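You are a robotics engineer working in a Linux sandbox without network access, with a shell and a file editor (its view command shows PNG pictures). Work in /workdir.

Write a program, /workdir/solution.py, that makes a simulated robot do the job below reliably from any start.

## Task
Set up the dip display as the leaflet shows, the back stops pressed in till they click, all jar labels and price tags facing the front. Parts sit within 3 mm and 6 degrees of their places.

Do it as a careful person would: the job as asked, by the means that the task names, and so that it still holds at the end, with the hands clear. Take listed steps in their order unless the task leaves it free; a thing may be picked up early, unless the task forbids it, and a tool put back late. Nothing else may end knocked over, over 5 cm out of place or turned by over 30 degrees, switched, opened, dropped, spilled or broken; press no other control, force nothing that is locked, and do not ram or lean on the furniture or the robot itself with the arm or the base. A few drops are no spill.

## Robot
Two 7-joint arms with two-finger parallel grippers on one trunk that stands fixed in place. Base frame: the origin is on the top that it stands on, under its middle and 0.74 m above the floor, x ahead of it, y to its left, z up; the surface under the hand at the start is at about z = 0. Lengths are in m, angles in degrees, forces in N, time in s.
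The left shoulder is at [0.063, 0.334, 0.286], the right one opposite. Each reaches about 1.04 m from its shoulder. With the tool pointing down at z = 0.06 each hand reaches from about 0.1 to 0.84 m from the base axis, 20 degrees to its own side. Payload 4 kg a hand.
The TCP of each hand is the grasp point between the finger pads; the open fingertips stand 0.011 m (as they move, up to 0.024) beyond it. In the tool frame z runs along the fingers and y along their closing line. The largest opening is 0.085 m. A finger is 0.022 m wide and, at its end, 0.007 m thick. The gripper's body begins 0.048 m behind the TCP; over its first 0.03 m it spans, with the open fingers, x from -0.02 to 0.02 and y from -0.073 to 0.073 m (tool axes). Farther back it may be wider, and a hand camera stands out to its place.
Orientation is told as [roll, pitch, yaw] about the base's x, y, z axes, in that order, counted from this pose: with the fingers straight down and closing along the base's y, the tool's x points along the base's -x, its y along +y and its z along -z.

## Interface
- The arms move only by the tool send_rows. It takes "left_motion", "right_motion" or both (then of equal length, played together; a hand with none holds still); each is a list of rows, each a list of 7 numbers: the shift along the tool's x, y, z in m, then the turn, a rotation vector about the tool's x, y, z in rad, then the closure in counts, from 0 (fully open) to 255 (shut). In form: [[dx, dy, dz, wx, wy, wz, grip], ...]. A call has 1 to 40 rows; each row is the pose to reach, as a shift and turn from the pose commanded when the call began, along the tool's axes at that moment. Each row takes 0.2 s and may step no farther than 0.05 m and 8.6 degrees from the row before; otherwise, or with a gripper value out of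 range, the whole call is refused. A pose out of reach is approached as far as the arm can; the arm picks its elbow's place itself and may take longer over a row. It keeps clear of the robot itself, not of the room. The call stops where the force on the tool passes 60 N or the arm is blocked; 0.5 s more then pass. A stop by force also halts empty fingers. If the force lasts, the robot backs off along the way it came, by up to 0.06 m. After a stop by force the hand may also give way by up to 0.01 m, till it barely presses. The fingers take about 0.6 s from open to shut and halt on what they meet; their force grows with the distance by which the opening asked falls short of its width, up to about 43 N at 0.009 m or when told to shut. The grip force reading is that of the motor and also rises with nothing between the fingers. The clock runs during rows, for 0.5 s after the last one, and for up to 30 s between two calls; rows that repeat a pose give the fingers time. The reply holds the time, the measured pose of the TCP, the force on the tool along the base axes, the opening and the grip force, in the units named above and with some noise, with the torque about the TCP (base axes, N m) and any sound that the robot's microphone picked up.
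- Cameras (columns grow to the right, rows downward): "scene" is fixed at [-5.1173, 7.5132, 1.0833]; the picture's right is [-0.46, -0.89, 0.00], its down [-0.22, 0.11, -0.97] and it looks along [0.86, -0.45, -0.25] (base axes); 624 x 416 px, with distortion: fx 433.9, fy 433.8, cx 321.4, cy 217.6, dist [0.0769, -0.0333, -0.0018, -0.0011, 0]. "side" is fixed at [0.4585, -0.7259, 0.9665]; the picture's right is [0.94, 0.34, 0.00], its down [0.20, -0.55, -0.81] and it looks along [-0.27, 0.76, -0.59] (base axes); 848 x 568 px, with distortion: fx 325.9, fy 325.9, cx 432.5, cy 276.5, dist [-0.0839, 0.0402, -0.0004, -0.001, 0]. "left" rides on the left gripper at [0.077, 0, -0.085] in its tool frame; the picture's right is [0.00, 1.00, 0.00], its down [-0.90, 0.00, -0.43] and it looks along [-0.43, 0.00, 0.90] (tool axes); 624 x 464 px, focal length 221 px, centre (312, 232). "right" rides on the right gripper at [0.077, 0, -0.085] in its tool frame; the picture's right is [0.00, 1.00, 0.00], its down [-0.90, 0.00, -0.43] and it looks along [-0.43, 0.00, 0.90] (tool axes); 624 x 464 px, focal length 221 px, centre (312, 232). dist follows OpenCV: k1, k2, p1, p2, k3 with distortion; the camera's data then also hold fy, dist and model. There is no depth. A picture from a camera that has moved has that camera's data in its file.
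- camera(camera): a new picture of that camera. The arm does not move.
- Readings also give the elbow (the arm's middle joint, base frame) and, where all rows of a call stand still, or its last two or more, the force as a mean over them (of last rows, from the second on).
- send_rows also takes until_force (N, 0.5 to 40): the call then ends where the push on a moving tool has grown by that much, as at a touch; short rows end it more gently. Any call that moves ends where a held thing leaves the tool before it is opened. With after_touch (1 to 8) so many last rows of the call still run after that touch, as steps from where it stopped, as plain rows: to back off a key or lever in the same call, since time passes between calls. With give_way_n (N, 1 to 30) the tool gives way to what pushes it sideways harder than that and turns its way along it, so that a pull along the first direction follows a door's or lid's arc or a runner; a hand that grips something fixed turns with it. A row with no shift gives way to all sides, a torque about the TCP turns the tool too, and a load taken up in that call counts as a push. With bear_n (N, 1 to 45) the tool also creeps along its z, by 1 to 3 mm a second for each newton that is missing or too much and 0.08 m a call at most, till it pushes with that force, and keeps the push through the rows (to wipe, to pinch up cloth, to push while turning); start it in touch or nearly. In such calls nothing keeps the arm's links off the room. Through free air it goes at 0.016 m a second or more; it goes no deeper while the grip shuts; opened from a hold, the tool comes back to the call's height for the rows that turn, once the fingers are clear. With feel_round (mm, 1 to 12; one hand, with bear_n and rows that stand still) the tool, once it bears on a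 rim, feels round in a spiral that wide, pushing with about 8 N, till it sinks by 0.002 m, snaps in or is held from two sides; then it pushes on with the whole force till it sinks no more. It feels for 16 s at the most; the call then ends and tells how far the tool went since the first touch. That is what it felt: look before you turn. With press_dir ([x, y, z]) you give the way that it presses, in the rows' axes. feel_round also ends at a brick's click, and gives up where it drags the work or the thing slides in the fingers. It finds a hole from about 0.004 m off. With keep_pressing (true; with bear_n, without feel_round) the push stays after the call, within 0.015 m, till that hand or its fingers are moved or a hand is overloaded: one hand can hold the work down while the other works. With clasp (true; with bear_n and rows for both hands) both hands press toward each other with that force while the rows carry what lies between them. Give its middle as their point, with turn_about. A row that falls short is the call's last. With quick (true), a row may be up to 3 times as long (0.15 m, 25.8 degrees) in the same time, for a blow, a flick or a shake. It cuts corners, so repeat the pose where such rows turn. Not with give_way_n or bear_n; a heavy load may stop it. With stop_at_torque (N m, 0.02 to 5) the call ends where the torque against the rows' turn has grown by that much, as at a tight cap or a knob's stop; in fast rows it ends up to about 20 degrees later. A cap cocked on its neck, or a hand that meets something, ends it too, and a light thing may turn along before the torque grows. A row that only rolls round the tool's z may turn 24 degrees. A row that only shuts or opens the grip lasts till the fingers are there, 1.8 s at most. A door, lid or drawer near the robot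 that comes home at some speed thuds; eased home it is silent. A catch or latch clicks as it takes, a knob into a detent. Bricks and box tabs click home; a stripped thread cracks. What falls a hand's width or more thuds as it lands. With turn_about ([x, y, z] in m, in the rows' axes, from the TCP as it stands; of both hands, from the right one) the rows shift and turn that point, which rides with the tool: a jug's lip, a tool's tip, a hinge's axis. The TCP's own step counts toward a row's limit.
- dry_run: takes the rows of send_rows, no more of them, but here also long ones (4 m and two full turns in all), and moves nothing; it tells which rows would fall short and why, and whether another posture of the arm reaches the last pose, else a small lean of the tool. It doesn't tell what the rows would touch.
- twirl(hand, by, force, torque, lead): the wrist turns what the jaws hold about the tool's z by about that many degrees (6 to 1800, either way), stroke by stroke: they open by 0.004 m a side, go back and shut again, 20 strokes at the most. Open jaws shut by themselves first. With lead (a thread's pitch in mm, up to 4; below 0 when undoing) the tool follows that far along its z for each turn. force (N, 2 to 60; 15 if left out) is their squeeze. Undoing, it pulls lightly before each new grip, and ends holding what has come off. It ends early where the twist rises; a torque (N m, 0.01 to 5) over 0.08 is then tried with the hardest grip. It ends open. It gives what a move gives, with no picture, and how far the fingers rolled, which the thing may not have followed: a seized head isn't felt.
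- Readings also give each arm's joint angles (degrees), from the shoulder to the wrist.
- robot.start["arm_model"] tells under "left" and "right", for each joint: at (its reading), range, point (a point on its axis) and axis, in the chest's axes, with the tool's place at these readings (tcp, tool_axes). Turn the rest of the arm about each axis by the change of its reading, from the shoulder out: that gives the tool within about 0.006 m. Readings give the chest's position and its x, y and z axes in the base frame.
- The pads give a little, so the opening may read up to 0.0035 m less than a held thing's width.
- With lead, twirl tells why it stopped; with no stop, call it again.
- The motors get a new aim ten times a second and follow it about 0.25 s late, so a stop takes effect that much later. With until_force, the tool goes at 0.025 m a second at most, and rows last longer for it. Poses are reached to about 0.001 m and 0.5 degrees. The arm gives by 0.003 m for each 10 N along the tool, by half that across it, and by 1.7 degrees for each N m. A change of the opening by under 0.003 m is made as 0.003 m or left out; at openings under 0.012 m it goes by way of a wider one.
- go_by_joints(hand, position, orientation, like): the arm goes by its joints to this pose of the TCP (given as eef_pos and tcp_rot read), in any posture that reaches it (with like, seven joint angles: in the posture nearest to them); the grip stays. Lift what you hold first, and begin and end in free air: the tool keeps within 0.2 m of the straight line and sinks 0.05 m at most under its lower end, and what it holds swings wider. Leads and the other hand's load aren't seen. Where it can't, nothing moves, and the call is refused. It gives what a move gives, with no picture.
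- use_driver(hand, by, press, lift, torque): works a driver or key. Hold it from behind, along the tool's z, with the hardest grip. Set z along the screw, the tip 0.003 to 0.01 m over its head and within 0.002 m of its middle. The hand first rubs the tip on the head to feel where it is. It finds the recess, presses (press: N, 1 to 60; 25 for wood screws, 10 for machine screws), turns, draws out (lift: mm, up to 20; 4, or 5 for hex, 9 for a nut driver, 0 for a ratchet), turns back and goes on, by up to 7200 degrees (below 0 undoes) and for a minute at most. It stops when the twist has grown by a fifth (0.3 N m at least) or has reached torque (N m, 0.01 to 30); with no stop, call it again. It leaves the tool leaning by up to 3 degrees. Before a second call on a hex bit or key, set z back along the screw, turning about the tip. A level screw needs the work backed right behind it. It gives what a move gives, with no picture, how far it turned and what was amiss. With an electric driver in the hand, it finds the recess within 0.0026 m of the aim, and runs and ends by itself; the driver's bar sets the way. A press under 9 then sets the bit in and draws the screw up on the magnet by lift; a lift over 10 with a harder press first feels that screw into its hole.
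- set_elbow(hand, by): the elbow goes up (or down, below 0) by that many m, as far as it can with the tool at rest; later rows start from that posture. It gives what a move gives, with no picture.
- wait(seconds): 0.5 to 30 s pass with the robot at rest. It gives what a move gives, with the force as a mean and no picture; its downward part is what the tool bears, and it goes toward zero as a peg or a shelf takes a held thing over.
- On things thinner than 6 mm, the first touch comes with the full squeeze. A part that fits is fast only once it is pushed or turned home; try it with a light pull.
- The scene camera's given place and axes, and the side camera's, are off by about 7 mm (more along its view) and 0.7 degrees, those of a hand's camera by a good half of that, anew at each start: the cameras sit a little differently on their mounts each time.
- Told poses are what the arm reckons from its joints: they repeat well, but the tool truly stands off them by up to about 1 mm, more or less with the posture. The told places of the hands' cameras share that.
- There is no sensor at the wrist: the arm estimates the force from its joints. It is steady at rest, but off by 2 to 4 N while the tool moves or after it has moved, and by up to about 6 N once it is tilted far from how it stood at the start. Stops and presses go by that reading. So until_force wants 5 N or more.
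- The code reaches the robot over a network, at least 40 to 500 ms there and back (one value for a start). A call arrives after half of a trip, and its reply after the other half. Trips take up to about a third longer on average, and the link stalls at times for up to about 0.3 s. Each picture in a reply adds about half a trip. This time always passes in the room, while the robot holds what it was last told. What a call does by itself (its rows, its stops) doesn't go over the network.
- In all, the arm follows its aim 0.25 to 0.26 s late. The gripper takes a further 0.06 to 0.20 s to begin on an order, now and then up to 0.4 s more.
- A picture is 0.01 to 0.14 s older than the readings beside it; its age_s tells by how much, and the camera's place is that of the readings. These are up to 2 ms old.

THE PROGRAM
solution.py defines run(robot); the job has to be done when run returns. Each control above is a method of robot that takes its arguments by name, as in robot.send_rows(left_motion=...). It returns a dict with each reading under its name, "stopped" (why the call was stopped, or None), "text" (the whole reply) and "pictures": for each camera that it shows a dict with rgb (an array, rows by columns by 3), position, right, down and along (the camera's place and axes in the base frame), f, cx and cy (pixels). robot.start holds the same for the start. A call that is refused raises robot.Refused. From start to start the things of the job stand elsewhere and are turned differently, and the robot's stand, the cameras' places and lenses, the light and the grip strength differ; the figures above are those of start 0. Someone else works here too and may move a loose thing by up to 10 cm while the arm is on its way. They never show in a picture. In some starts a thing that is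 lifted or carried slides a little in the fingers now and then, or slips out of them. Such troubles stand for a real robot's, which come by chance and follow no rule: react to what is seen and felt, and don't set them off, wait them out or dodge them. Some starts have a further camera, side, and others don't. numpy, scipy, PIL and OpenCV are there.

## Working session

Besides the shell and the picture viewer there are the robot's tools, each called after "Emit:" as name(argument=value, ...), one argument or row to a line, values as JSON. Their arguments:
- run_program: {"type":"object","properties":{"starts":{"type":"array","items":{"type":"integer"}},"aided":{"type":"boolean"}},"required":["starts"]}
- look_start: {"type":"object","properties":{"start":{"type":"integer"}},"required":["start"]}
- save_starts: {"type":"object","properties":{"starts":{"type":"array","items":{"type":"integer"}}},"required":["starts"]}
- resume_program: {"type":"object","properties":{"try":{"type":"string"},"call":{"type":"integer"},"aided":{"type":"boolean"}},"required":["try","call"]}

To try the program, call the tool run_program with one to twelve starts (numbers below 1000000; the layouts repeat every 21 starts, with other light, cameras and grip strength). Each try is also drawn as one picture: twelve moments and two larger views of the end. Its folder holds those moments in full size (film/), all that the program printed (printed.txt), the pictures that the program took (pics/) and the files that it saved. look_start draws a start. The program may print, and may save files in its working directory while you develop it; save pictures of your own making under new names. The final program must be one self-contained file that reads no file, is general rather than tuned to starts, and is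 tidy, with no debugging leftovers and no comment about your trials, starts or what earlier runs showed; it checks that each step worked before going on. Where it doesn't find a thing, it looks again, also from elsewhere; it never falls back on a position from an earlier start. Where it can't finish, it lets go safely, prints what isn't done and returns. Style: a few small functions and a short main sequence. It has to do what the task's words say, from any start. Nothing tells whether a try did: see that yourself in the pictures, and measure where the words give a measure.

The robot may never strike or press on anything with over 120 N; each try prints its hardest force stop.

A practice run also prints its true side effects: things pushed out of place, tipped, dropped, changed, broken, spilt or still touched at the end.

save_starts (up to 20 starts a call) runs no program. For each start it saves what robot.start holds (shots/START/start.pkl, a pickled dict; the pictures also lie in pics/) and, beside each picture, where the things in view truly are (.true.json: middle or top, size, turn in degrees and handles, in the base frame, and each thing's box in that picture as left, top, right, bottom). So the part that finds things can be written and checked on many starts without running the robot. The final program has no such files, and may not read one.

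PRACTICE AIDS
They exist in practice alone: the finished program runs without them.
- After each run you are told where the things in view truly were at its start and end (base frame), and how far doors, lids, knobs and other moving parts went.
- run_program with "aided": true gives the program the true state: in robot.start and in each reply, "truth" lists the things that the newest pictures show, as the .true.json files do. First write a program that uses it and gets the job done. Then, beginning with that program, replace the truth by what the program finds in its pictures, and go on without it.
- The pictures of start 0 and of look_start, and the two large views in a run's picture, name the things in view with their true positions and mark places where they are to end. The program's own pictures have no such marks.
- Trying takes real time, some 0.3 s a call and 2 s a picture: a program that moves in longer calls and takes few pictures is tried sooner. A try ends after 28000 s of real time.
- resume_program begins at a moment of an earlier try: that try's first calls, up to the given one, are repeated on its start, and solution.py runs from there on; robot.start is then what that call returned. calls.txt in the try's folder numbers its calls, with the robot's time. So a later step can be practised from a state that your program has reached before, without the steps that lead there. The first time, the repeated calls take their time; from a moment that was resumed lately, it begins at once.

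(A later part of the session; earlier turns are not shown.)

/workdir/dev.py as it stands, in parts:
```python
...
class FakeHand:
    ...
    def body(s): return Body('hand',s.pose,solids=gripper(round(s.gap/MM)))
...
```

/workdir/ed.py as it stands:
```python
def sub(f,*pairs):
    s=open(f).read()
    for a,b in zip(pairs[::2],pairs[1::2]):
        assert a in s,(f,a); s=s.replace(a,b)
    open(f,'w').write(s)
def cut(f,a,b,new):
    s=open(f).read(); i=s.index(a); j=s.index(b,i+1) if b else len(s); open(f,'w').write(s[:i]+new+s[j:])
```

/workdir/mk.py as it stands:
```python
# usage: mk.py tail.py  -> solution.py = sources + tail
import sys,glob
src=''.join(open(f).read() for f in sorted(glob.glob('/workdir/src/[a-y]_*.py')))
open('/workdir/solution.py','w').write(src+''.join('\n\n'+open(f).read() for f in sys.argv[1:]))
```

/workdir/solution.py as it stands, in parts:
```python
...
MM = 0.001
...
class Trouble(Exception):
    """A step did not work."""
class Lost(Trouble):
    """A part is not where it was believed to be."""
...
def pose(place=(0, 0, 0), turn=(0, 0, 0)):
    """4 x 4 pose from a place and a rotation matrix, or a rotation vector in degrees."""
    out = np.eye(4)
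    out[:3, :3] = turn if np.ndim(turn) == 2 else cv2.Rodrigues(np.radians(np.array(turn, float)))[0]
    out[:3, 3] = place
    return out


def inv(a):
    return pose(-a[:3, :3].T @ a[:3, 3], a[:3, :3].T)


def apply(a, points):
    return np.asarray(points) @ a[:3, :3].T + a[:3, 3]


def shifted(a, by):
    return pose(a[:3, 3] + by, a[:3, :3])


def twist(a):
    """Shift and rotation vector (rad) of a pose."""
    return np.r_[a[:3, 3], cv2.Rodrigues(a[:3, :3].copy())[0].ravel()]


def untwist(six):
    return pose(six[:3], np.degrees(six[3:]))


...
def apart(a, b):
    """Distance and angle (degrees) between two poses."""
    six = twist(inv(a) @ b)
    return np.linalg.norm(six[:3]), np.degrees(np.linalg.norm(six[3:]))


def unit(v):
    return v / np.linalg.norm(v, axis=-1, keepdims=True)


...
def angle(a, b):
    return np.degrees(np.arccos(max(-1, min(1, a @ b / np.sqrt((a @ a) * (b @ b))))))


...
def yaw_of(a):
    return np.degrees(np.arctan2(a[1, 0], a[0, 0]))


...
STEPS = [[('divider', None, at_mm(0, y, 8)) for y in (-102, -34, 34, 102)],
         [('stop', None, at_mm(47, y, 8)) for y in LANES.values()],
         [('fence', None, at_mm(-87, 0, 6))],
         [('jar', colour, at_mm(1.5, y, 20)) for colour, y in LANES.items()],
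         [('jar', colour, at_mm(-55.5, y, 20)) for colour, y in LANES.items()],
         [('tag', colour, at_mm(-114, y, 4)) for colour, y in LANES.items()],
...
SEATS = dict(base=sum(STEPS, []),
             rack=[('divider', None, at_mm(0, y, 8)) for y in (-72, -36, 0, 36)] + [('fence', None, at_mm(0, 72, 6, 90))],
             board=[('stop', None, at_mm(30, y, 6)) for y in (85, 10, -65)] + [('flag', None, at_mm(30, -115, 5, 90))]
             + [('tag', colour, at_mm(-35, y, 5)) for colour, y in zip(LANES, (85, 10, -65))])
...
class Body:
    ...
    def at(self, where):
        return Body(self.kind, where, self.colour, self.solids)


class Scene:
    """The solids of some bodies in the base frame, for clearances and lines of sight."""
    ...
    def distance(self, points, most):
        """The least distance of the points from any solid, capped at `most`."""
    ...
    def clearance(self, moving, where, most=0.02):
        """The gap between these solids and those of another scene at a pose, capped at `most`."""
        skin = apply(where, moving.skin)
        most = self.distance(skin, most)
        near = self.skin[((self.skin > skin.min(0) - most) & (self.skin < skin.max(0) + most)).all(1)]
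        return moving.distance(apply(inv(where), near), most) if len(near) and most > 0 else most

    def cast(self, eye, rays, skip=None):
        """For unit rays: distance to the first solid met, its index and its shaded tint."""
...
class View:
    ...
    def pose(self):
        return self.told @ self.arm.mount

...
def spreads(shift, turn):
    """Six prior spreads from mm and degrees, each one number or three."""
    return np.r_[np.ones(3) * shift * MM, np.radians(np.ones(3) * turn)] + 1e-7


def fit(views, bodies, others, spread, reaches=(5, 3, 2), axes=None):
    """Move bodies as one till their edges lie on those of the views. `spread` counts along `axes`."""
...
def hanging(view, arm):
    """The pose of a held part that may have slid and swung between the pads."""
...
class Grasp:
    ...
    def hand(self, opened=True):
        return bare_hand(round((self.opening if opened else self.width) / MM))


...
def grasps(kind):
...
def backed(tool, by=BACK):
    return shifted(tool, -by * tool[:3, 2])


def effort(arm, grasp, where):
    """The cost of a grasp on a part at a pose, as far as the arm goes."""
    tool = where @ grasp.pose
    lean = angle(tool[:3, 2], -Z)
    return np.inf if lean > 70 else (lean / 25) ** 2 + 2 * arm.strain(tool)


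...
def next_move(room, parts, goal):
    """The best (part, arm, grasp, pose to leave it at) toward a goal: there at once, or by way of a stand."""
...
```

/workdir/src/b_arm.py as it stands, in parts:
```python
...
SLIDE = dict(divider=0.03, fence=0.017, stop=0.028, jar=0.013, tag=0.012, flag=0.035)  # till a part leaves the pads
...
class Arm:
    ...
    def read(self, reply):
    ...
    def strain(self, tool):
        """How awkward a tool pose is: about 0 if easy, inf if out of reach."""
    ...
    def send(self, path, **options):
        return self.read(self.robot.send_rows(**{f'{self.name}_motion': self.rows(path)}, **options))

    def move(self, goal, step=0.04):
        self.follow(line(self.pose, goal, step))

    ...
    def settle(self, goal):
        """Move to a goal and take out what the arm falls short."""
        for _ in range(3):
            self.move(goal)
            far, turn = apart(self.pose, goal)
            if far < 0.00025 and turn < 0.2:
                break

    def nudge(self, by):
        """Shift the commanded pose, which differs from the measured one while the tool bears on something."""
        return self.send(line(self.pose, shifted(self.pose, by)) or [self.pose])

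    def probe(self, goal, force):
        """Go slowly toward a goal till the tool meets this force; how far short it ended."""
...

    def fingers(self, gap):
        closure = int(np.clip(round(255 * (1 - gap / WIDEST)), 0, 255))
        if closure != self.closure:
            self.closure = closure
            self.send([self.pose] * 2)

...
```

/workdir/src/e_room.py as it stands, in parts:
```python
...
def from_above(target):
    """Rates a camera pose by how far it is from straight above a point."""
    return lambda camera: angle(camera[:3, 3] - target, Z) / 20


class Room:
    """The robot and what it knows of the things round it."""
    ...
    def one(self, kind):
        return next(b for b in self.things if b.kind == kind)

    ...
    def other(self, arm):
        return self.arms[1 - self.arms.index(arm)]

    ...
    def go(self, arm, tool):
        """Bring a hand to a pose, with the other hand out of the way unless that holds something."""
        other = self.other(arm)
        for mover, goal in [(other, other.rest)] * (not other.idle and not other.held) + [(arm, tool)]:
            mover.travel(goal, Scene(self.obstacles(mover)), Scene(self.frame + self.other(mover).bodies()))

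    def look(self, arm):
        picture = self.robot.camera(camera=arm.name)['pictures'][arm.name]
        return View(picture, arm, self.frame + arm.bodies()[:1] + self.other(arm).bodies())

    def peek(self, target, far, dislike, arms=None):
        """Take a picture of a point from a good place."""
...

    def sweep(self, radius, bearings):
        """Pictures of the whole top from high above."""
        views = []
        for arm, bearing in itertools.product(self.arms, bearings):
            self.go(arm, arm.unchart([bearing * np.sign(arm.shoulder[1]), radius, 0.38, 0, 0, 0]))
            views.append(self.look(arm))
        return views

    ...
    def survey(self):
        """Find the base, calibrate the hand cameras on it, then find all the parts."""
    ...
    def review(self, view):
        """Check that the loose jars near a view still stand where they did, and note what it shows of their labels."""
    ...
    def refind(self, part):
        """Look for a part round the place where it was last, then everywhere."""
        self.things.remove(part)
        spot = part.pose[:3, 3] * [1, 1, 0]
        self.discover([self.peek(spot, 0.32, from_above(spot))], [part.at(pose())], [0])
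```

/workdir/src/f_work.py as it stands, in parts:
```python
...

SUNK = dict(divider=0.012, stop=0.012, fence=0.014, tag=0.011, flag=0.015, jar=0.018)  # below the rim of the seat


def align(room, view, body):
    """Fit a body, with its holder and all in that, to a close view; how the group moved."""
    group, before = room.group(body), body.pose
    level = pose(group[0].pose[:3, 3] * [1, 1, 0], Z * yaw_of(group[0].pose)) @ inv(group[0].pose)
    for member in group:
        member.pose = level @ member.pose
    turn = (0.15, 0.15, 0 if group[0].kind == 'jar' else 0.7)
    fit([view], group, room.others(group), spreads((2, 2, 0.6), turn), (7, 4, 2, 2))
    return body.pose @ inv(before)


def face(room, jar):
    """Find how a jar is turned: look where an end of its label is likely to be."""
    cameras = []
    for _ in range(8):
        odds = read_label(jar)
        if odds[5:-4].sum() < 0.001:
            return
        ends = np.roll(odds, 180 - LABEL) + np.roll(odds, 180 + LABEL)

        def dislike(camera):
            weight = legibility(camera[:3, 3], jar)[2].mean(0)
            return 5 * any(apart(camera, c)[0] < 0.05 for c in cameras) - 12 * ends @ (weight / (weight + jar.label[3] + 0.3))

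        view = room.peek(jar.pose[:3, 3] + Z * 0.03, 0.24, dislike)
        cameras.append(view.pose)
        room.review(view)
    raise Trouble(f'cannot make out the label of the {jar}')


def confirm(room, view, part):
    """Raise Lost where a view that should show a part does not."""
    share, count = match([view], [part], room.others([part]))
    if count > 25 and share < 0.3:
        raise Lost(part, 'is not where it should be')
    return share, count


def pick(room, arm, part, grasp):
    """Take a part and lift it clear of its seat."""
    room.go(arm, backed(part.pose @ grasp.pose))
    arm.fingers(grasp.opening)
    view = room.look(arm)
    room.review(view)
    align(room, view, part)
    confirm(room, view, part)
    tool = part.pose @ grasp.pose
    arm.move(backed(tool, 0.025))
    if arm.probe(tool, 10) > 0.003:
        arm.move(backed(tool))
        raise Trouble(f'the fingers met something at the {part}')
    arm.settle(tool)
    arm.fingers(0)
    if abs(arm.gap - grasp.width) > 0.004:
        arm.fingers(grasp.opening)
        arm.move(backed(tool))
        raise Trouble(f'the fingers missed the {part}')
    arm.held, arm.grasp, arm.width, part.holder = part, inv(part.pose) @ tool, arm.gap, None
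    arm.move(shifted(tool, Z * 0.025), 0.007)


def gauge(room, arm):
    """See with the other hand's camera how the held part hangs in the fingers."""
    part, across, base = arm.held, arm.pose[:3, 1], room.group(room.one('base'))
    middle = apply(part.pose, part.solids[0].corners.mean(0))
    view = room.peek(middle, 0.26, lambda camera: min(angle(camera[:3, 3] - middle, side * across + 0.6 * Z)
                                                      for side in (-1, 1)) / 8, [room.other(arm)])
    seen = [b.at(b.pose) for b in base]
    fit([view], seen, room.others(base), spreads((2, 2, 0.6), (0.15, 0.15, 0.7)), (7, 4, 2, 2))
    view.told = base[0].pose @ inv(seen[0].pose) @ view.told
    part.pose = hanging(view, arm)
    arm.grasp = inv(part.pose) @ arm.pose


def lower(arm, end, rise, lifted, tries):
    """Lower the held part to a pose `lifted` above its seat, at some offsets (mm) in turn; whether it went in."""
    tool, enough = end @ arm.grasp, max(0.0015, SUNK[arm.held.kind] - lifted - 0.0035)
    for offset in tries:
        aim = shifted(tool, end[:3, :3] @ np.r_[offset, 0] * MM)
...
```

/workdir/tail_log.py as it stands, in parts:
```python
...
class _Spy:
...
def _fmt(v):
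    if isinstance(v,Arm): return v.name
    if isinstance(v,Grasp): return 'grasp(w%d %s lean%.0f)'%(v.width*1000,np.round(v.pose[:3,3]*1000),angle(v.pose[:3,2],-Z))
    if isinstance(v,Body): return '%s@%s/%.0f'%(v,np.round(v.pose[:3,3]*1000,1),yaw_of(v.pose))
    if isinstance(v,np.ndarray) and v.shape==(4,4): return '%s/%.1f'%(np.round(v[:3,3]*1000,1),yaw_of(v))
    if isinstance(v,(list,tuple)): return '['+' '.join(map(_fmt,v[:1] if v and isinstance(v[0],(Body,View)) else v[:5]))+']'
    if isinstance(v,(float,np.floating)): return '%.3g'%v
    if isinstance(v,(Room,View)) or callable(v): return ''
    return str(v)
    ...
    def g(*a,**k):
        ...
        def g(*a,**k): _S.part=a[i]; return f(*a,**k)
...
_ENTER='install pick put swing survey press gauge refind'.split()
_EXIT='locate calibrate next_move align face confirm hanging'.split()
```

```bash
cd /workdir && python - <<'E'
from ed import *
sub('src/e_room.py','''    def sweep(self''','''    def study(self, part, sides, arms=None):
        """Take a picture of a whole part from a slant, from one of some sides."""
        corners = apply(part.pose, part.solids[0].corners)
        middle, others = corners.mean(0), self.scene(part)
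        upper = corners[corners[:, 2] > middle[2]]

        def dislike(camera):
            eye, local = camera[:3, 3], apply(inv(camera), corners)
            behind_fingers = (np.abs(local[:, :2] / local[:, 2:] + [0, 0.45]) > [1.3, 0.53]).any(1)
            behind_things = others.cast(eye, unit(upper - eye))[0] < np.linalg.norm(upper - eye, axis=1)
            return min(angle(eye - middle, side + 0.7 * Z) for side in sides) / 8 + 10 * (behind_fingers.mean() + behind_things.mean())

        return self.peek(middle, 0.24, dislike, arms)

    def sweep(self''')
cut('src/f_work.py','def align','def face','''def align(room, view, body):
    """Fit a body, with its holder and all in that, to a close view; how the group moved."""
    group, before = room.group(body), body.pose
    level = pose(group[0].pose[:3, 3] * [1, 1, 0], Z * yaw_of(group[0].pose)) @ inv(group[0].pose)
    for member in group:
        member.pose = level @ member.pose
    turn = (0.12, 0.12, 0.7) if group[0].kind in SEATS else (0, 0, 0 if body.kind == 'jar' else 2)
    fit([view], group, room.others(group), spreads((2, 2, 0.5), turn), (7, 4, 2, 2))
    return body.pose @ inv(before)


def measure(room, view, part):
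    """Where a view shows a part near its believed pose: a copy of it there, or None if it is missing."""
    seen = part.at(part.pose)
    middle = pose(apply(part.pose, part.solids[0].corners.mean(0)))
    spread = spreads((3, 3, 0), 0) if part.kind == 'jar' else spreads((1, 1, 4), (2, 2, 0.5))
    share, count = fit([view], [seen], room.others([part]), spread, (9, 6, 3, 2), middle)
    return None if count > 20 and share < 0.35 else seen


''')
cut('src/f_work.py','def confirm',None,'''def pick(room, arm, part, grasp):
    """Take a part and lift it clear of its seat."""
    room.go(arm, backed(part.pose @ grasp.pose))
    arm.fingers(grasp.opening)
    view = room.look(arm)
    room.review(view)
    align(room, view, part)
    if not measure(room, view, part):
        raise Lost(part, 'is not where it was')
    tool = part.pose @ grasp.pose
    arm.move(backed(tool, 0.025))
    if arm.probe(tool, 10) > 0.003:
        arm.move(backed(tool))
        raise Trouble(f'the fingers met something at the {part}')
    arm.settle(tool)
    arm.fingers(0)
    if abs(arm.gap - grasp.width) > 0.004:
        arm.fingers(grasp.opening)
        arm.move(backed(tool))
        raise Trouble(f'the fingers missed the {part}')
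    along_pads = twist(inv(tool) @ arm.pose) * [1, 0, 1, 0, 1, part.kind == 'jar']
    arm.held, arm.grasp, arm.width = part, inv(part.pose) @ tool @ untwist(along_pads), arm.gap
    part.holder, part.seated = None, False
    arm.move(shifted(tool, Z * 0.025), 0.007)


def gauge(room, arm):
    """See with the other hand's camera how the held part hangs in the fingers."""
    part, base = arm.held, room.group(room.one('base'))
    view = room.study(part, [arm.pose[:3, 1], -arm.pose[:3, 1]], [room.other(arm)])
    seen = [b.at(b.pose) for b in base]
    fit([view], seen, room.others(base), spreads((2, 2, 0.5), (0.12, 0.12, 0.7)), (7, 4, 2, 2))
    view.told = base[0].pose @ inv(seen[0].pose) @ view.told
    part.pose = hanging(view, arm)
    arm.grasp = inv(part.pose) @ arm.pose


def lower(arm, end, lifted, tries):
    """Lower the held part to a pose `lifted` above its seat, at some offsets (mm) in turn; whether it went in."""
    kind, tool = arm.held.kind, end @ arm.grasp
    enough = max(0.0015, SUNK[kind] - lifted - 0.0035)
    for offset in tries:
        aim = shifted(tool, end[:3, :3] @ np.r_[offset, 0] * MM)
        bottom = shifted(aim, -Z * (0 if lifted > MM else 0.012))
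        arm.settle(shifted(aim, Z * (arm.pose[2, 3] - aim[2, 3])))
        arm.probe(bottom, 15)
        if kind in LENGTHWAYS and arm.pose[2, 3] - tool[2, 3] > 0.0025:
            arm.rub(end[:3, :3] @ LENGTHWAYS[kind] * 0.003)
            arm.probe(bottom, 15)
        if arm.pose[2, 3] - tool[2, 3] < enough:
            return True
        arm.move(shifted(arm.pose, Z * 0.004))
    return False


def centre(arm, end):
    """Set a jar down again till it stands on its spot, for no slot guides it."""
    for _ in range(4):
        off = (arm.pose @ inv(arm.grasp) @ inv(end) @ end[:, 3] - end[:, 3])[:3] * [1, 1, 0]
        if np.linalg.norm(off) < 0.0006:
            break
        aim = shifted(arm.pose, -off)
        arm.move(shifted(aim, Z * 0.003))
        arm.probe(shifted(aim, -Z * 0.008), 10)


def put(room, arm, grasp, end, seat):
    """Set the held part into a seat, feeling for it, and let it go at `end`."""
    part, scene = arm.held, room.scene(arm.held)
    holder = next((b for b in room.things if b.kind in SEATS and Scene([b]).distance(seat[None, :3, 3], 0.01) < MM), None)
    rise = SLIDE[part.kind] + next((h for h in np.arange(0.015, 0.09, 0.005)
                                    if scene.clearance(Scene([part.at(pose())]), shifted(end, Z * h)) > 0.006), 0.09)
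    room.go(arm, shifted(end @ arm.grasp, Z * rise))
    if holder:
        change = align(room, room.look(arm), holder)
        end, seat = change @ end, change @ seat
    arm.clicked = False
    for tries in ([(0, 0)], [(0, 0), (0, 2), (0, -2), (2, 0), (-2, 0)], [(0, 0), (2, 2), (-2, -2), (2, -2), (-2, 2)]):
        if lower(arm, end, apart(end, seat)[0], tries):
            break
        arm.move(shifted(end @ arm.grasp, Z * rise))
        gauge(room, arm)
        tool = end @ arm.grasp
        if arm.strain(tool) == np.inf or scene.clearance(grasp.hand(), tool) < -MM:
            raise Trouble(f'the {part} has swung too far in the fingers')
    else:
        raise Trouble(f'the {part} does not go in')
    if part.kind == 'jar' and holder:
        centre(arm, end)
    arm.held, part.pose, part.holder = None, seat, holder
    arm.fingers(grasp.opening)
    arm.move(backed(arm.pose), 0.015)


def press(room, stop):
    """Press a back stop straight down with the closed fingertips till it clicks."""
    scene, here = room.scene(), stop.at(stop.pose)
    tools = [(effort(arm, g, here) + arm.idle, arm, g) for arm in room.arms for g in grasps('press')]
    for cost, arm, grasp in sorted(tools, key=lambda t: t[0]):
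        tool = stop.pose @ grasp.pose
        if cost < 4 and min(scene.clearance(grasp.hand(False), shifted(tool, Z * h)) for h in (0.006, 0.03)) > 0.0015:
            break
    else:
        raise Trouble('no hand can press the stop')
    room.go(arm, shifted(tool, Z * 0.03))
    arm.fingers(0)
    align(room, room.look(arm), stop)
    tool = stop.pose @ grasp.pose
    arm.settle(shifted(tool, Z * 0.01))
    free, sunk, arm.clicked = arm.force, np.zeros(3), False
    arm.probe(shifted(tool, -Z * 0.01), 10)
    while not arm.clicked and np.linalg.norm(arm.force) < 53 and sunk[2] > -0.06:
        push = arm.force - free
        step = np.r_[push[:2] * 0.0002, -0.005 if push[2] < 30 else -0.002]
        sunk += step
        if arm.nudge(step)['stopped']:
            sunk *= 0
            break
    arm.nudge(Z * 0.002 - sunk)
    arm.move(shifted(tool, Z * 0.03))
    if not arm.clicked:
        raise Trouble('the stop does not click')


def inspect(room, part, view):
    """Check in a view that a part sits in its seat on the base; if not, note where it is."""
    holder, before, part.holder = part.holder, part.pose, None
    part.pose = align(room, view, holder) @ before
    part.holder, seen = holder, measure(room, view, part)
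    if not seen:
        raise Lost(part, 'is not in its place')
    corners = part.solids[0].corners
    off = np.linalg.norm(apply(seen.pose, corners) - apply(part.pose, corners), axis=1).max()
    if off > (0.0018 if part.kind == 'jar' else 0.003):
        part.pose = seen.pose
        raise Trouble(f'the {part} is {off / MM:.0f} mm out of place')
    return off


def bring(room, kind, colour, place):
    """Move a part to its place on the base, or to a stand on the way; whether it is in its place."""
    goal = room.one('base').pose @ place
    parts = sorted((b for b in room.things if (b.kind, b.colour) == (kind, colour) and not b.seated),
                   key=lambda b: apart(b.pose, goal)[0])
    if kind == 'jar' or apart(parts[0].pose, goal)[0] < 0.02:
        parts = parts[:1]
    if kind == 'jar' and not parts[0].holder:
        face(room, parts[0])
    _, part, arm, grasp, end, seat = min((next_move(room, p, goal) for p in parts), key=lambda move: move.cost)
    if not part:
        room.banned.clear()
        raise Trouble(f'no hand can bring the {parts[0]} to its place')
    origin = part.pose
    try:
        pick(room, arm, part, grasp)
        put(room, arm, grasp, end, seat)
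    except Lost:
        raise
    except Trouble:
        room.banned |= {(arm, g) for g in grasps(kind) if g.width == grasp.width and apart(g.pose, grasp.pose)[1] < 12}
        if arm.held:
            put(room, arm, grasp, origin, origin)
        raise
    if seat is not goal:
        part.label *= 0
        return False
    if kind == 'stop':
        if not arm.clicked:
            press(room, part)
    elif kind == 'jar':
        inspect(room, part, room.look(arm))
    else:
        inspect(room, part, room.study(part, [side * part.pose[:3, int(kind == 'divider')] for side in (-1, 1)]))
    part.seated = True
    return True


def install(room, kind, colour, place):
    """Bring a part to its place, trying again after a mishap."""
    room.banned.clear()
    for _ in range(7):
        try:
            if bring(room, kind, colour, place):
                return
        except Lost as why:
            print(why)
            if 'moved' not in str(why):
                spot = why.part.pose[:3, 3] * [1, 1, 0]
                room.things.remove(why.part)
                room.peek(spot, 0.32, from_above(spot))
                room.peek(spot, 0.3, lambda camera: angle(camera[:3, 3] - spot, Z - X) / 10)
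                return
            room.refind(why.part)
        except Trouble as why:
            print(why)
            if any(arm.held for arm in room.arms):
                raise
    raise Trouble(f'the {kind} is not in its place')


def run(robot):
    room = Room(robot)
    try:
        room.survey()
        for step in STEPS:
            base = room.one('base').pose
            for seat in sorted(step, key=lambda s: min(np.hypot(*((base @ s[2])[:3, 3] - a.shoulder)[:2]) for a in room.arms)):
                install(room, *seat)
        room.go(room.arms[0], room.arms[0].rest)
    except Trouble as why:
        print('Not done:', why)
''')
sub('src/f_work.py',"below the rim of the seat\n","below the rim of the seat\nLENGTHWAYS = dict(divider=X, fence=Y)\n",
"(arm.pose @ inv(arm.grasp) @ inv(end) @ end[:, 3] - end[:, 3])[:3] * [1, 1, 0]","(arm.held.pose - end)[:3, 3] * [1, 1, 0]")
sub('src/b_arm.py','''    def fingers(self''','''    def rub(self, way):
        """Bear down lightly and move to and fro, so that an end that has caught on a rim drops in."""
        self.send([shifted(self.pose, way * k - Z * 0.004) for k in (0, 0, 1, 1, 0, -1, -1, 0, 0)])
        self.nudge(Z * 0.004)

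    def fingers(self''')
sub('tail_log.py',"align face confirm hanging","align face measure inspect hanging","    if isinstance(v,Arm)","    if isinstance(v,Move): return ' '.join(map(_fmt,v[:5]))\n    if isinstance(v,Arm)")
E
python mk.py tail_log.py && python -c "import ast;ast.parse(open('solution.py').read())" && python -m pyflakes solution.py 2>&1 | head
```

```text
python3.13: No module named pyflakes
```

Emit:
run_program(
  starts=[21,22,24,25,27,28],
  aided=true,
)

```text
start 21: the program ran to its end; ended at 1519 s after 981 calls; force stops 0; side effects: dips flag is still touched; picture: runs/017_start21/film.png
truly, at the start (base frame, m): lane divider middle [0.273, 0.416, 0.034], turned -84.0 degrees; lane divider middle [0.277, 0.38, 0.034], turned -84.0 degrees; lane divider middle [0.281, 0.344, 0.034], turned -84.0 degrees; lane divider middle [0.285, 0.309, 0.034], turned -84.0 degrees; front fence middle [0.269, 0.452, 0.023], turned 6.0 degrees; red price tag middle [0.149, -0.103, 0.026], turned -82.0 degrees; red bean curd jar middle [0.335, -0.195, 0.037], turned -130.0 degrees; red bean curd jar middle [0.423, -0.296, 0.037], turned -21.0 degrees; yellow price tag middle [0.159, -0.177, 0.026], turned -82.0 degrees; yellow sesame dip jar middle [0.334, -0.302, 0.037], turned -65.0 degrees; yellow sesame dip jar middle [0.433, -0.038, 0.037], turned -123.0 degrees; green price tag middle [0.17, -0.251, 0.026], turned -82.0 degrees; green chive dip jar middle [0.337, -0.103, 0.037], turned -31.0 degrees; green chive dip jar middle [0.431, -0.199, 0.037], turned -116.0 degrees; offer flag middle [0.241, -0.293, 0.083], turned 8.0 degrees; back stop middle [0.214, -0.094, 0.037], turned -82.0 degrees
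truly, at the end (base frame, m): lane divider middle [0.29, 0.202, 0.034], turned -90.0 degrees; lane divider middle [0.29, 0.066, 0.034], turned -90.0 degrees; lane divider middle [0.29, -0.002, 0.034], turned -90.0 degrees; lane divider middle [0.29, 0.134, 0.034], turned -90.0 degrees; front fence middle [0.204, 0.1, 0.023], turned -90.0 degrees; red price tag middle [0.187, 0.168, 0.029], turned -90.0 degrees; red bean curd jar middle [0.342, -0.199, 0.037], turned -130.0 degrees; red bean curd jar middle [0.235, 0.167, 0.057], turned -91.0 degrees; yellow price tag middle [0.176, 0.1, 0.026], turned -90.0 degrees; yellow sesame dip jar middle [0.235, 0.1, 0.057], turned -91.0 degrees; yellow sesame dip jar middle [0.293, 0.099, 0.057], turned -90.0 degrees; green price tag middle [0.138, 0.024, 0.005], turned -90.0 degrees; green chive dip jar middle [0.292, 0.032, 0.057], turned -90.0 degrees; green chive dip jar middle [0.235, 0.031, 0.057], turned -90.0 degrees; offer flag middle [0.235, -0.294, 0.121], turned 7.0 degrees; back stop middle [0.337, 0.168, 0.039], turned -90.0 degrees
the red jar has slipped out of the fingers
the red tag is 5 mm out of place
the red tag is 6 mm out of place
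the red tag is not in its place
the yellow tag is 4 mm out of place
the yellow tag is 4 mm out of place
the yellow tag is 3 mm out of place
the flag does not go in
Not done: the flag does not

start 22: the program ran to its end; ended at 1095 s after 716 calls; force stops 0; side effects: none; picture: runs/017_start22/film.png
truly, at the start (base frame, m): red price tag middle [0.068, -0.484, 0.026], turned -83.0 degrees; red bean curd jar middle [0.285, -0.545, 0.037], turned -130.0 degrees; red bean curd jar middle [0.437, -0.655, 0.037], turned -21.0 degrees; yellow price tag middle [0.078, -0.559, 0.026], turned -83.0 degrees; yellow sesame dip jar middle [0.268, -0.642, 0.037], turned -74.0 degrees; yellow sesame dip jar middle [0.389, -0.426, 0.037], turned -88.0 degrees; green price tag middle [0.088, -0.633, 0.026], turned -83.0 degrees; green chive dip jar middle [0.258, -0.45, 0.037], turned -31.0 degrees; green chive dip jar middle [0.44, -0.558, 0.037], turned -126.0 degrees; offer flag middle [0.159, -0.675, 0.083], turned 7.0 degrees; back stop middle [0.133, -0.476, 0.037], turned -83.0 degrees; back stop middle [0.143, -0.55, 0.037], turned -83.0 degrees; back stop middle [0.152, -0.624, 0.037], turned -83.0 degrees; leaflet middle [0.555, -0.2, 0.133], turned -85.0 degrees; shelf fittings carton middle [0.605, 0.19, 0.065], turned -88.0 degrees; tag holder middle [0.114, -0.564, 0.009], turned -83.0 degrees
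truly, at the end (base frame, m): lane divider middle [0.24, -0.148, 0.034], turned -90.0 degrees; lane divider middle [0.24, -0.216, 0.034], turned -90.0 degrees; lane divider middle [0.24, -0.284, 0.034], turned -90.0 degrees; lane divider middle [0.24, -0.352, 0.034], turned -90.0 degrees; front fence middle [0.153, -0.25, 0.023], turned -90.0 degrees; red price tag middle [0.068, -0.484, 0.026], turned -83.0 degrees; red bean curd jar middle [0.242, -0.183, 0.057], turned -89.0 degrees; red bean curd jar middle [0.184, -0.182, 0.057], turned -89.0 degrees; yellow price tag middle [0.078, -0.559, 0.026], turned -83.0 degrees; yellow sesame dip jar middle [0.185, -0.251, 0.057], turned -93.0 degrees; yellow sesame dip jar middle [0.241, -0.25, 0.057], turned -90.0 degrees; green price tag middle [0.361, 0.241, 0.021], turned -30.0 degrees; green chive dip jar middle [0.242, -0.318, 0.057], turned -91.0 degrees; green chive dip jar middle [0.184, -0.318, 0.057], turned -92.0 degrees; offer flag middle [0.159, -0.675, 0.083], turned 7.0 degrees; back stop middle [0.287, -0.318, 0.039], turned -90.0 degrees
the fence is 5 mm out of place
the left hand finds no way: it found no way there; nothing moved
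the left hand did not get through: out of reach
the left hand did not get through: out of reach
Not done: the tag is not in its place
END t=1094 cpu=132 calls=715

start 24: the program ran to its end; ended at 1144 s after 869 calls; force stops 0; side effects: none; picture: runs/017_start24/film.png
truly, at the start (base frame, m): lane divider middle [0.187, 0.523, 0.034], turned -91.0 degrees; lane divider middle [0.186, 0.487, 0.034], turned -91.0 degrees; lane divider middle [0.186, 0.451, 0.034], turned -91.0 degrees; lane divider middle [0.185, 0.415, 0.034], turned -91.0 degrees; front fence middle [0.188, 0.559, 0.023], turned -1.0 degrees; red price tag middle [0.14, -0.054, 0.026], turned -83.0 degrees; red bean curd jar middle [0.335, -0.095, 0.037], turned -130.0 degrees; red bean curd jar middle [0.492, -0.192, 0.037], turned -49.0 degrees; yellow price tag middle [0.149, -0.128, 0.026], turned -83.0 degrees; yellow sesame dip jar middle [0.339, -0.229, 0.037], turned -32.0 degrees; yellow sesame dip jar middle [0.42, -0.01, 0.037], turned -105.0 degrees; green price tag middle [0.158, -0.203, 0.026], turned -83.0 degrees; green chive dip jar middle [0.326, -0.008, 0.037], turned -33.0 degrees; green chive dip jar middle [0.42, -0.095, 0.037], turned -130.0 degrees; offer flag middle [0.229, -0.246, 0.083], turned 7.0 degrees; back stop middle [0.205, -0.046, 0.037], turned -83.0 degrees
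truly, at the end (base frame, m): lane divider middle [0.29, 0.302, 0.034], turned -90.0 degrees; lane divider middle [0.29, 0.234, 0.034], turned -90.0 degrees; lane divider middle [0.29, 0.166, 0.034], turned -90.0 degrees; lane divider middle [0.29, 0.098, 0.034], turned -90.0 degrees; front fence middle [0.203, 0.199, 0.023], turned -90.0 degrees; red price tag middle [0.138, 0.271, 0.005], turned -94.0 degrees; red bean curd jar middle [0.291, 0.268, 0.057], turned -89.0 degrees; red bean curd jar middle [0.235, 0.269, 0.057], turned -89.0 degrees; yellow price tag middle [0.176, 0.2, 0.026], turned -90.0 degrees; yellow sesame dip jar middle [0.235, 0.2, 0.057], turned -88.0 degrees; yellow sesame dip jar middle [0.292, 0.201, 0.057], turned -89.0 degrees; green price tag middle [0.113, 0.135, 0.005], turned -93.0 degrees; green chive dip jar middle [0.293, 0.132, 0.057], turned -90.0 degrees; green chive dip jar middle [0.235, 0.131, 0.057], turned -89.0 degrees; offer flag middle [0.229, -0.246, 0.083], turned 7.0 degrees; back stop middle [0.337, 0.268, 0.039], turned -90.0 degrees
the fence is 3 mm out of place
the red tag is 5 mm out of place
the red tag is not where it was
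the yellow tag is 5 mm out of place
the yellow tag is 6 mm out of place
the yellow tag is 5 mm out of place
the green tag is 8 mm out of place
the fingers missed the green tag
Not done: the tag is not in

start 25: the program ran to its end; ended at 891 s after 702 calls; force stops 0; side effects: none; picture: runs/017_start25/film.png
truly, at the start (base frame, m): lane divider middle [0.281, 0.505, 0.034], turned -65.0 degrees; lane divider middle [0.296, 0.472, 0.034], turned -65.0 degrees; lane divider middle [0.311, 0.44, 0.034], turned -65.0 degrees; lane divider middle [0.326, 0.407, 0.034], turned -65.0 degrees; front fence middle [0.265, 0.538, 0.023], turned 25.0 degrees; red bean curd jar middle [0.25, -0.03, 0.037], turned -116.0 degrees; red bean curd jar middle [0.422, -0.22, 0.037], turned -61.0 degrees; yellow sesame dip jar middle [0.343, -0.166, 0.037], turned -91.0 degrees; yellow sesame dip jar middle [0.457, 0.065, 0.037], turned 110.0 degrees; green chive dip jar middle [0.335, -0.01, 0.037], turned -35.0 degrees; green chive dip jar middle [0.43, -0.096, 0.037], turned -145.0 degrees; leaflet middle [0.645, 0.215, 0.133], turned -86.0 degrees; fence holder middle [0.296, 0.472, 0.01], turned -65.0 degrees; shelf fittings carton middle [0.655, 0.64, 0.065], turned -88.0 degrees; hotpot dips carton middle [0.665, -0.235, 0.045], turned -92.0 degrees
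truly, at the end (base frame, m): lane divider middle [0.29, 0.302, 0.034], turned -90.0 degrees; lane divider middle [0.29, 0.166, 0.034], turned -90.0 degrees; lane divider middle [0.29, 0.098, 0.034], turned -90.0 degrees; lane divider middle [0.29, 0.234, 0.034], turned -90.0 degrees; front fence middle [0.203, 0.2, 0.023], turned -90.0 degrees; red price tag middle [0.176, 0.268, 0.026], turned -90.0 degrees; red bean curd jar middle [0.234, 0.269, 0.057], turned -89.0 degrees; yellow price tag middle [0.176, 0.2, 0.026], turned -90.0 degrees; yellow sesame dip jar middle [0.236, 0.201, 0.057], turned -90.0 degrees; yellow sesame dip jar middle [0.293, 0.201, 0.057], turned -93.0 degrees; green price tag middle [0.176, 0.132, 0.026], turned -90.0 degrees; green chive dip jar middle [0.292, 0.131, 0.057], turned -91.0 degrees; green chive dip jar middle [0.235, 0.132, 0.057], turned -90.0 degrees; tag holder middle [0.122, -0.09, 0.009], turned -91.0 degrees; fence holder middle [0.296, 0.472, 0.01], turned -65.0 degrees
the red jar has been moved
the yellow tag is 4 mm out of place
the green tag is 4 mm out of place
Not done: the tag is not in its place
END t=891 cpu=417 calls=702

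start 27: the program ran to its end; ended at 1228 s after 752 calls; force stops 0; side effects: none; picture: runs/017_start27/film.png
truly, at the start (base frame, m): lane divider middle [0.341, 0.531, 0.034], turned -101.0 degrees; lane divider middle [0.334, 0.495, 0.034], turned -101.0 degrees; lane divider middle [0.327, 0.46, 0.034], turned -101.0 degrees; lane divider middle [0.321, 0.425, 0.034], turned -101.0 degrees; front fence middle [0.348, 0.566, 0.023], turned -11.0 degrees; red price tag middle [0.176, 0.014, 0.026], turned -108.0 degrees; red bean curd jar middle [0.335, -0.095, 0.037], turned -130.0 degrees; red bean curd jar middle [0.47, -0.203, 0.037], turned -23.0 degrees; yellow price tag middle [0.152, -0.057, 0.026], turned -108.0 degrees; yellow sesame dip jar middle [0.335, -0.203, 0.037], turned -73.0 degrees; yellow sesame dip jar middle [0.43, 0.012, 0.037], turned -105.0 degrees; green price tag middle [0.129, -0.128, 0.026], turned -108.0 degrees; green chive dip jar middle [0.334, -0.006, 0.037], turned -35.0 degrees; green chive dip jar middle [0.508, -0.076, 0.037], turned -115.0 degrees; offer flag middle [0.174, -0.197, 0.083], turned -18.0 degrees; back stop middle [0.238, -0.006, 0.037], turned -108.0 degrees
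truly, at the end (base frame, m): lane divider middle [0.29, 0.234, 0.034], turned -90.0 degrees; lane divider middle [0.29, 0.302, 0.034], turned -90.0 degrees; lane divider middle [0.29, 0.166, 0.034], turned -90.0 degrees; lane divider middle [0.29, 0.098, 0.034], turned -90.0 degrees; front fence middle [0.203, 0.199, 0.023], turned 90.0 degrees; red price tag middle [0.176, 0.268, 0.026], turned -90.0 degrees; red bean curd jar middle [0.292, 0.268, 0.057], turned -90.0 degrees; red bean curd jar middle [0.235, 0.268, 0.057], turned -90.0 degrees; yellow price tag middle [0.176, 0.2, 0.031], turned -91.0 degrees; yellow sesame dip jar middle [0.234, 0.2, 0.057], turned -91.0 degrees; yellow sesame dip jar middle [0.292, 0.199, 0.057], turned -89.0 degrees; green price tag middle [0.176, 0.132, 0.026], turned -90.0 degrees; green chive dip jar middle [0.291, 0.132, 0.057], turned -97.0 degrees; green chive dip jar middle [0.235, 0.132, 0.057], turned -90.0 degrees; offer flag middle [0.37, 0.2, 0.084], turned -90.0 degrees; back stop middle [0.337, 0.268, 0.039], turned -90.0 degrees
the fence is 3 mm out of place
the yellow tag is 5 mm out of place
the yellow tag is 8 mm out of place
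the yellow tag is not in its place
END t=1228 cpu=71 calls=752

start 28: the program ran to its end; ended at 1177 s after 665 calls; force stops 0; side effects: none; picture: runs/017_start28/film.png
truly, at the start (base frame, m): lane divider middle [0.186, 0.193, 0.034], turned -90.0 degrees; lane divider middle [0.186, 0.157, 0.034], turned -90.0 degrees; lane divider middle [0.186, 0.121, 0.034], turned -90.0 degrees; lane divider middle [0.186, 0.085, 0.034], turned -90.0 degrees; front fence middle [0.186, 0.229, 0.023], turned 0.0 degrees; red price tag middle [0.185, -0.346, 0.026], turned -94.0 degrees; red bean curd jar middle [0.335, -0.395, 0.037], turned -130.0 degrees; red bean curd jar middle [0.501, -0.439, 0.037], turned -10.0 degrees; yellow sesame dip jar middle [0.345, -0.492, 0.037], turned -63.0 degrees; yellow sesame dip jar middle [0.445, -0.303, 0.037], turned -115.0 degrees; green chive dip jar middle [0.338, -0.3, 0.037], turned -25.0 degrees; green chive dip jar middle [0.42, -0.395, 0.037], turned -130.0 degrees; offer flag middle [0.236, -0.551, 0.083], turned -4.0 degrees; back stop middle [0.25, -0.351, 0.037], turned -94.0 degrees; back stop middle [0.244, -0.425, 0.037], turned -94.0 degrees; back stop middle [0.239, -0.5, 0.037], turned -94.0 degrees
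truly, at the end (base frame, m): lane divider middle [0.29, 0.002, 0.034], turned -90.0 degrees; lane divider middle [0.29, -0.066, 0.034], turned -90.0 degrees; lane divider middle [0.29, -0.134, 0.034], turned -90.0 degrees; lane divider middle [0.29, -0.202, 0.034], turned 90.0 degrees; front fence middle [0.203, -0.1, 0.023], turned -90.0 degrees; red price tag middle [0.176, -0.032, 0.026], turned -90.0 degrees; red bean curd jar middle [0.291, -0.032, 0.057], turned -91.0 degrees; red bean curd jar middle [0.448, -0.385, 0.027], turned 44.0 degrees; yellow price tag middle [0.176, -0.1, 0.026], turned -90.0 degrees; yellow sesame dip jar middle [0.345, -0.492, 0.037], turned -65.0 degrees; yellow sesame dip jar middle [0.292, -0.099, 0.057], turned -88.0 degrees; green price tag middle [0.176, -0.168, 0.026], turned -90.0 degrees; green chive dip jar middle [0.291, -0.168, 0.057], turned -91.0 degrees; green chive dip jar middle [0.235, -0.168, 0.057], turned -89.0 degrees; offer flag middle [0.37, -0.1, 0.084], turned 90.0 degrees; back stop middle [0.337, -0.1, 0.039], turned -90.0 degrees
the green jar has been moved
the yellow jar has slipped out of the fingers
the red jar has slipped out of the fingers
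the left hand finds no way: it found no way there; nothing moved
END t=1176 cpu=54 calls=664
```

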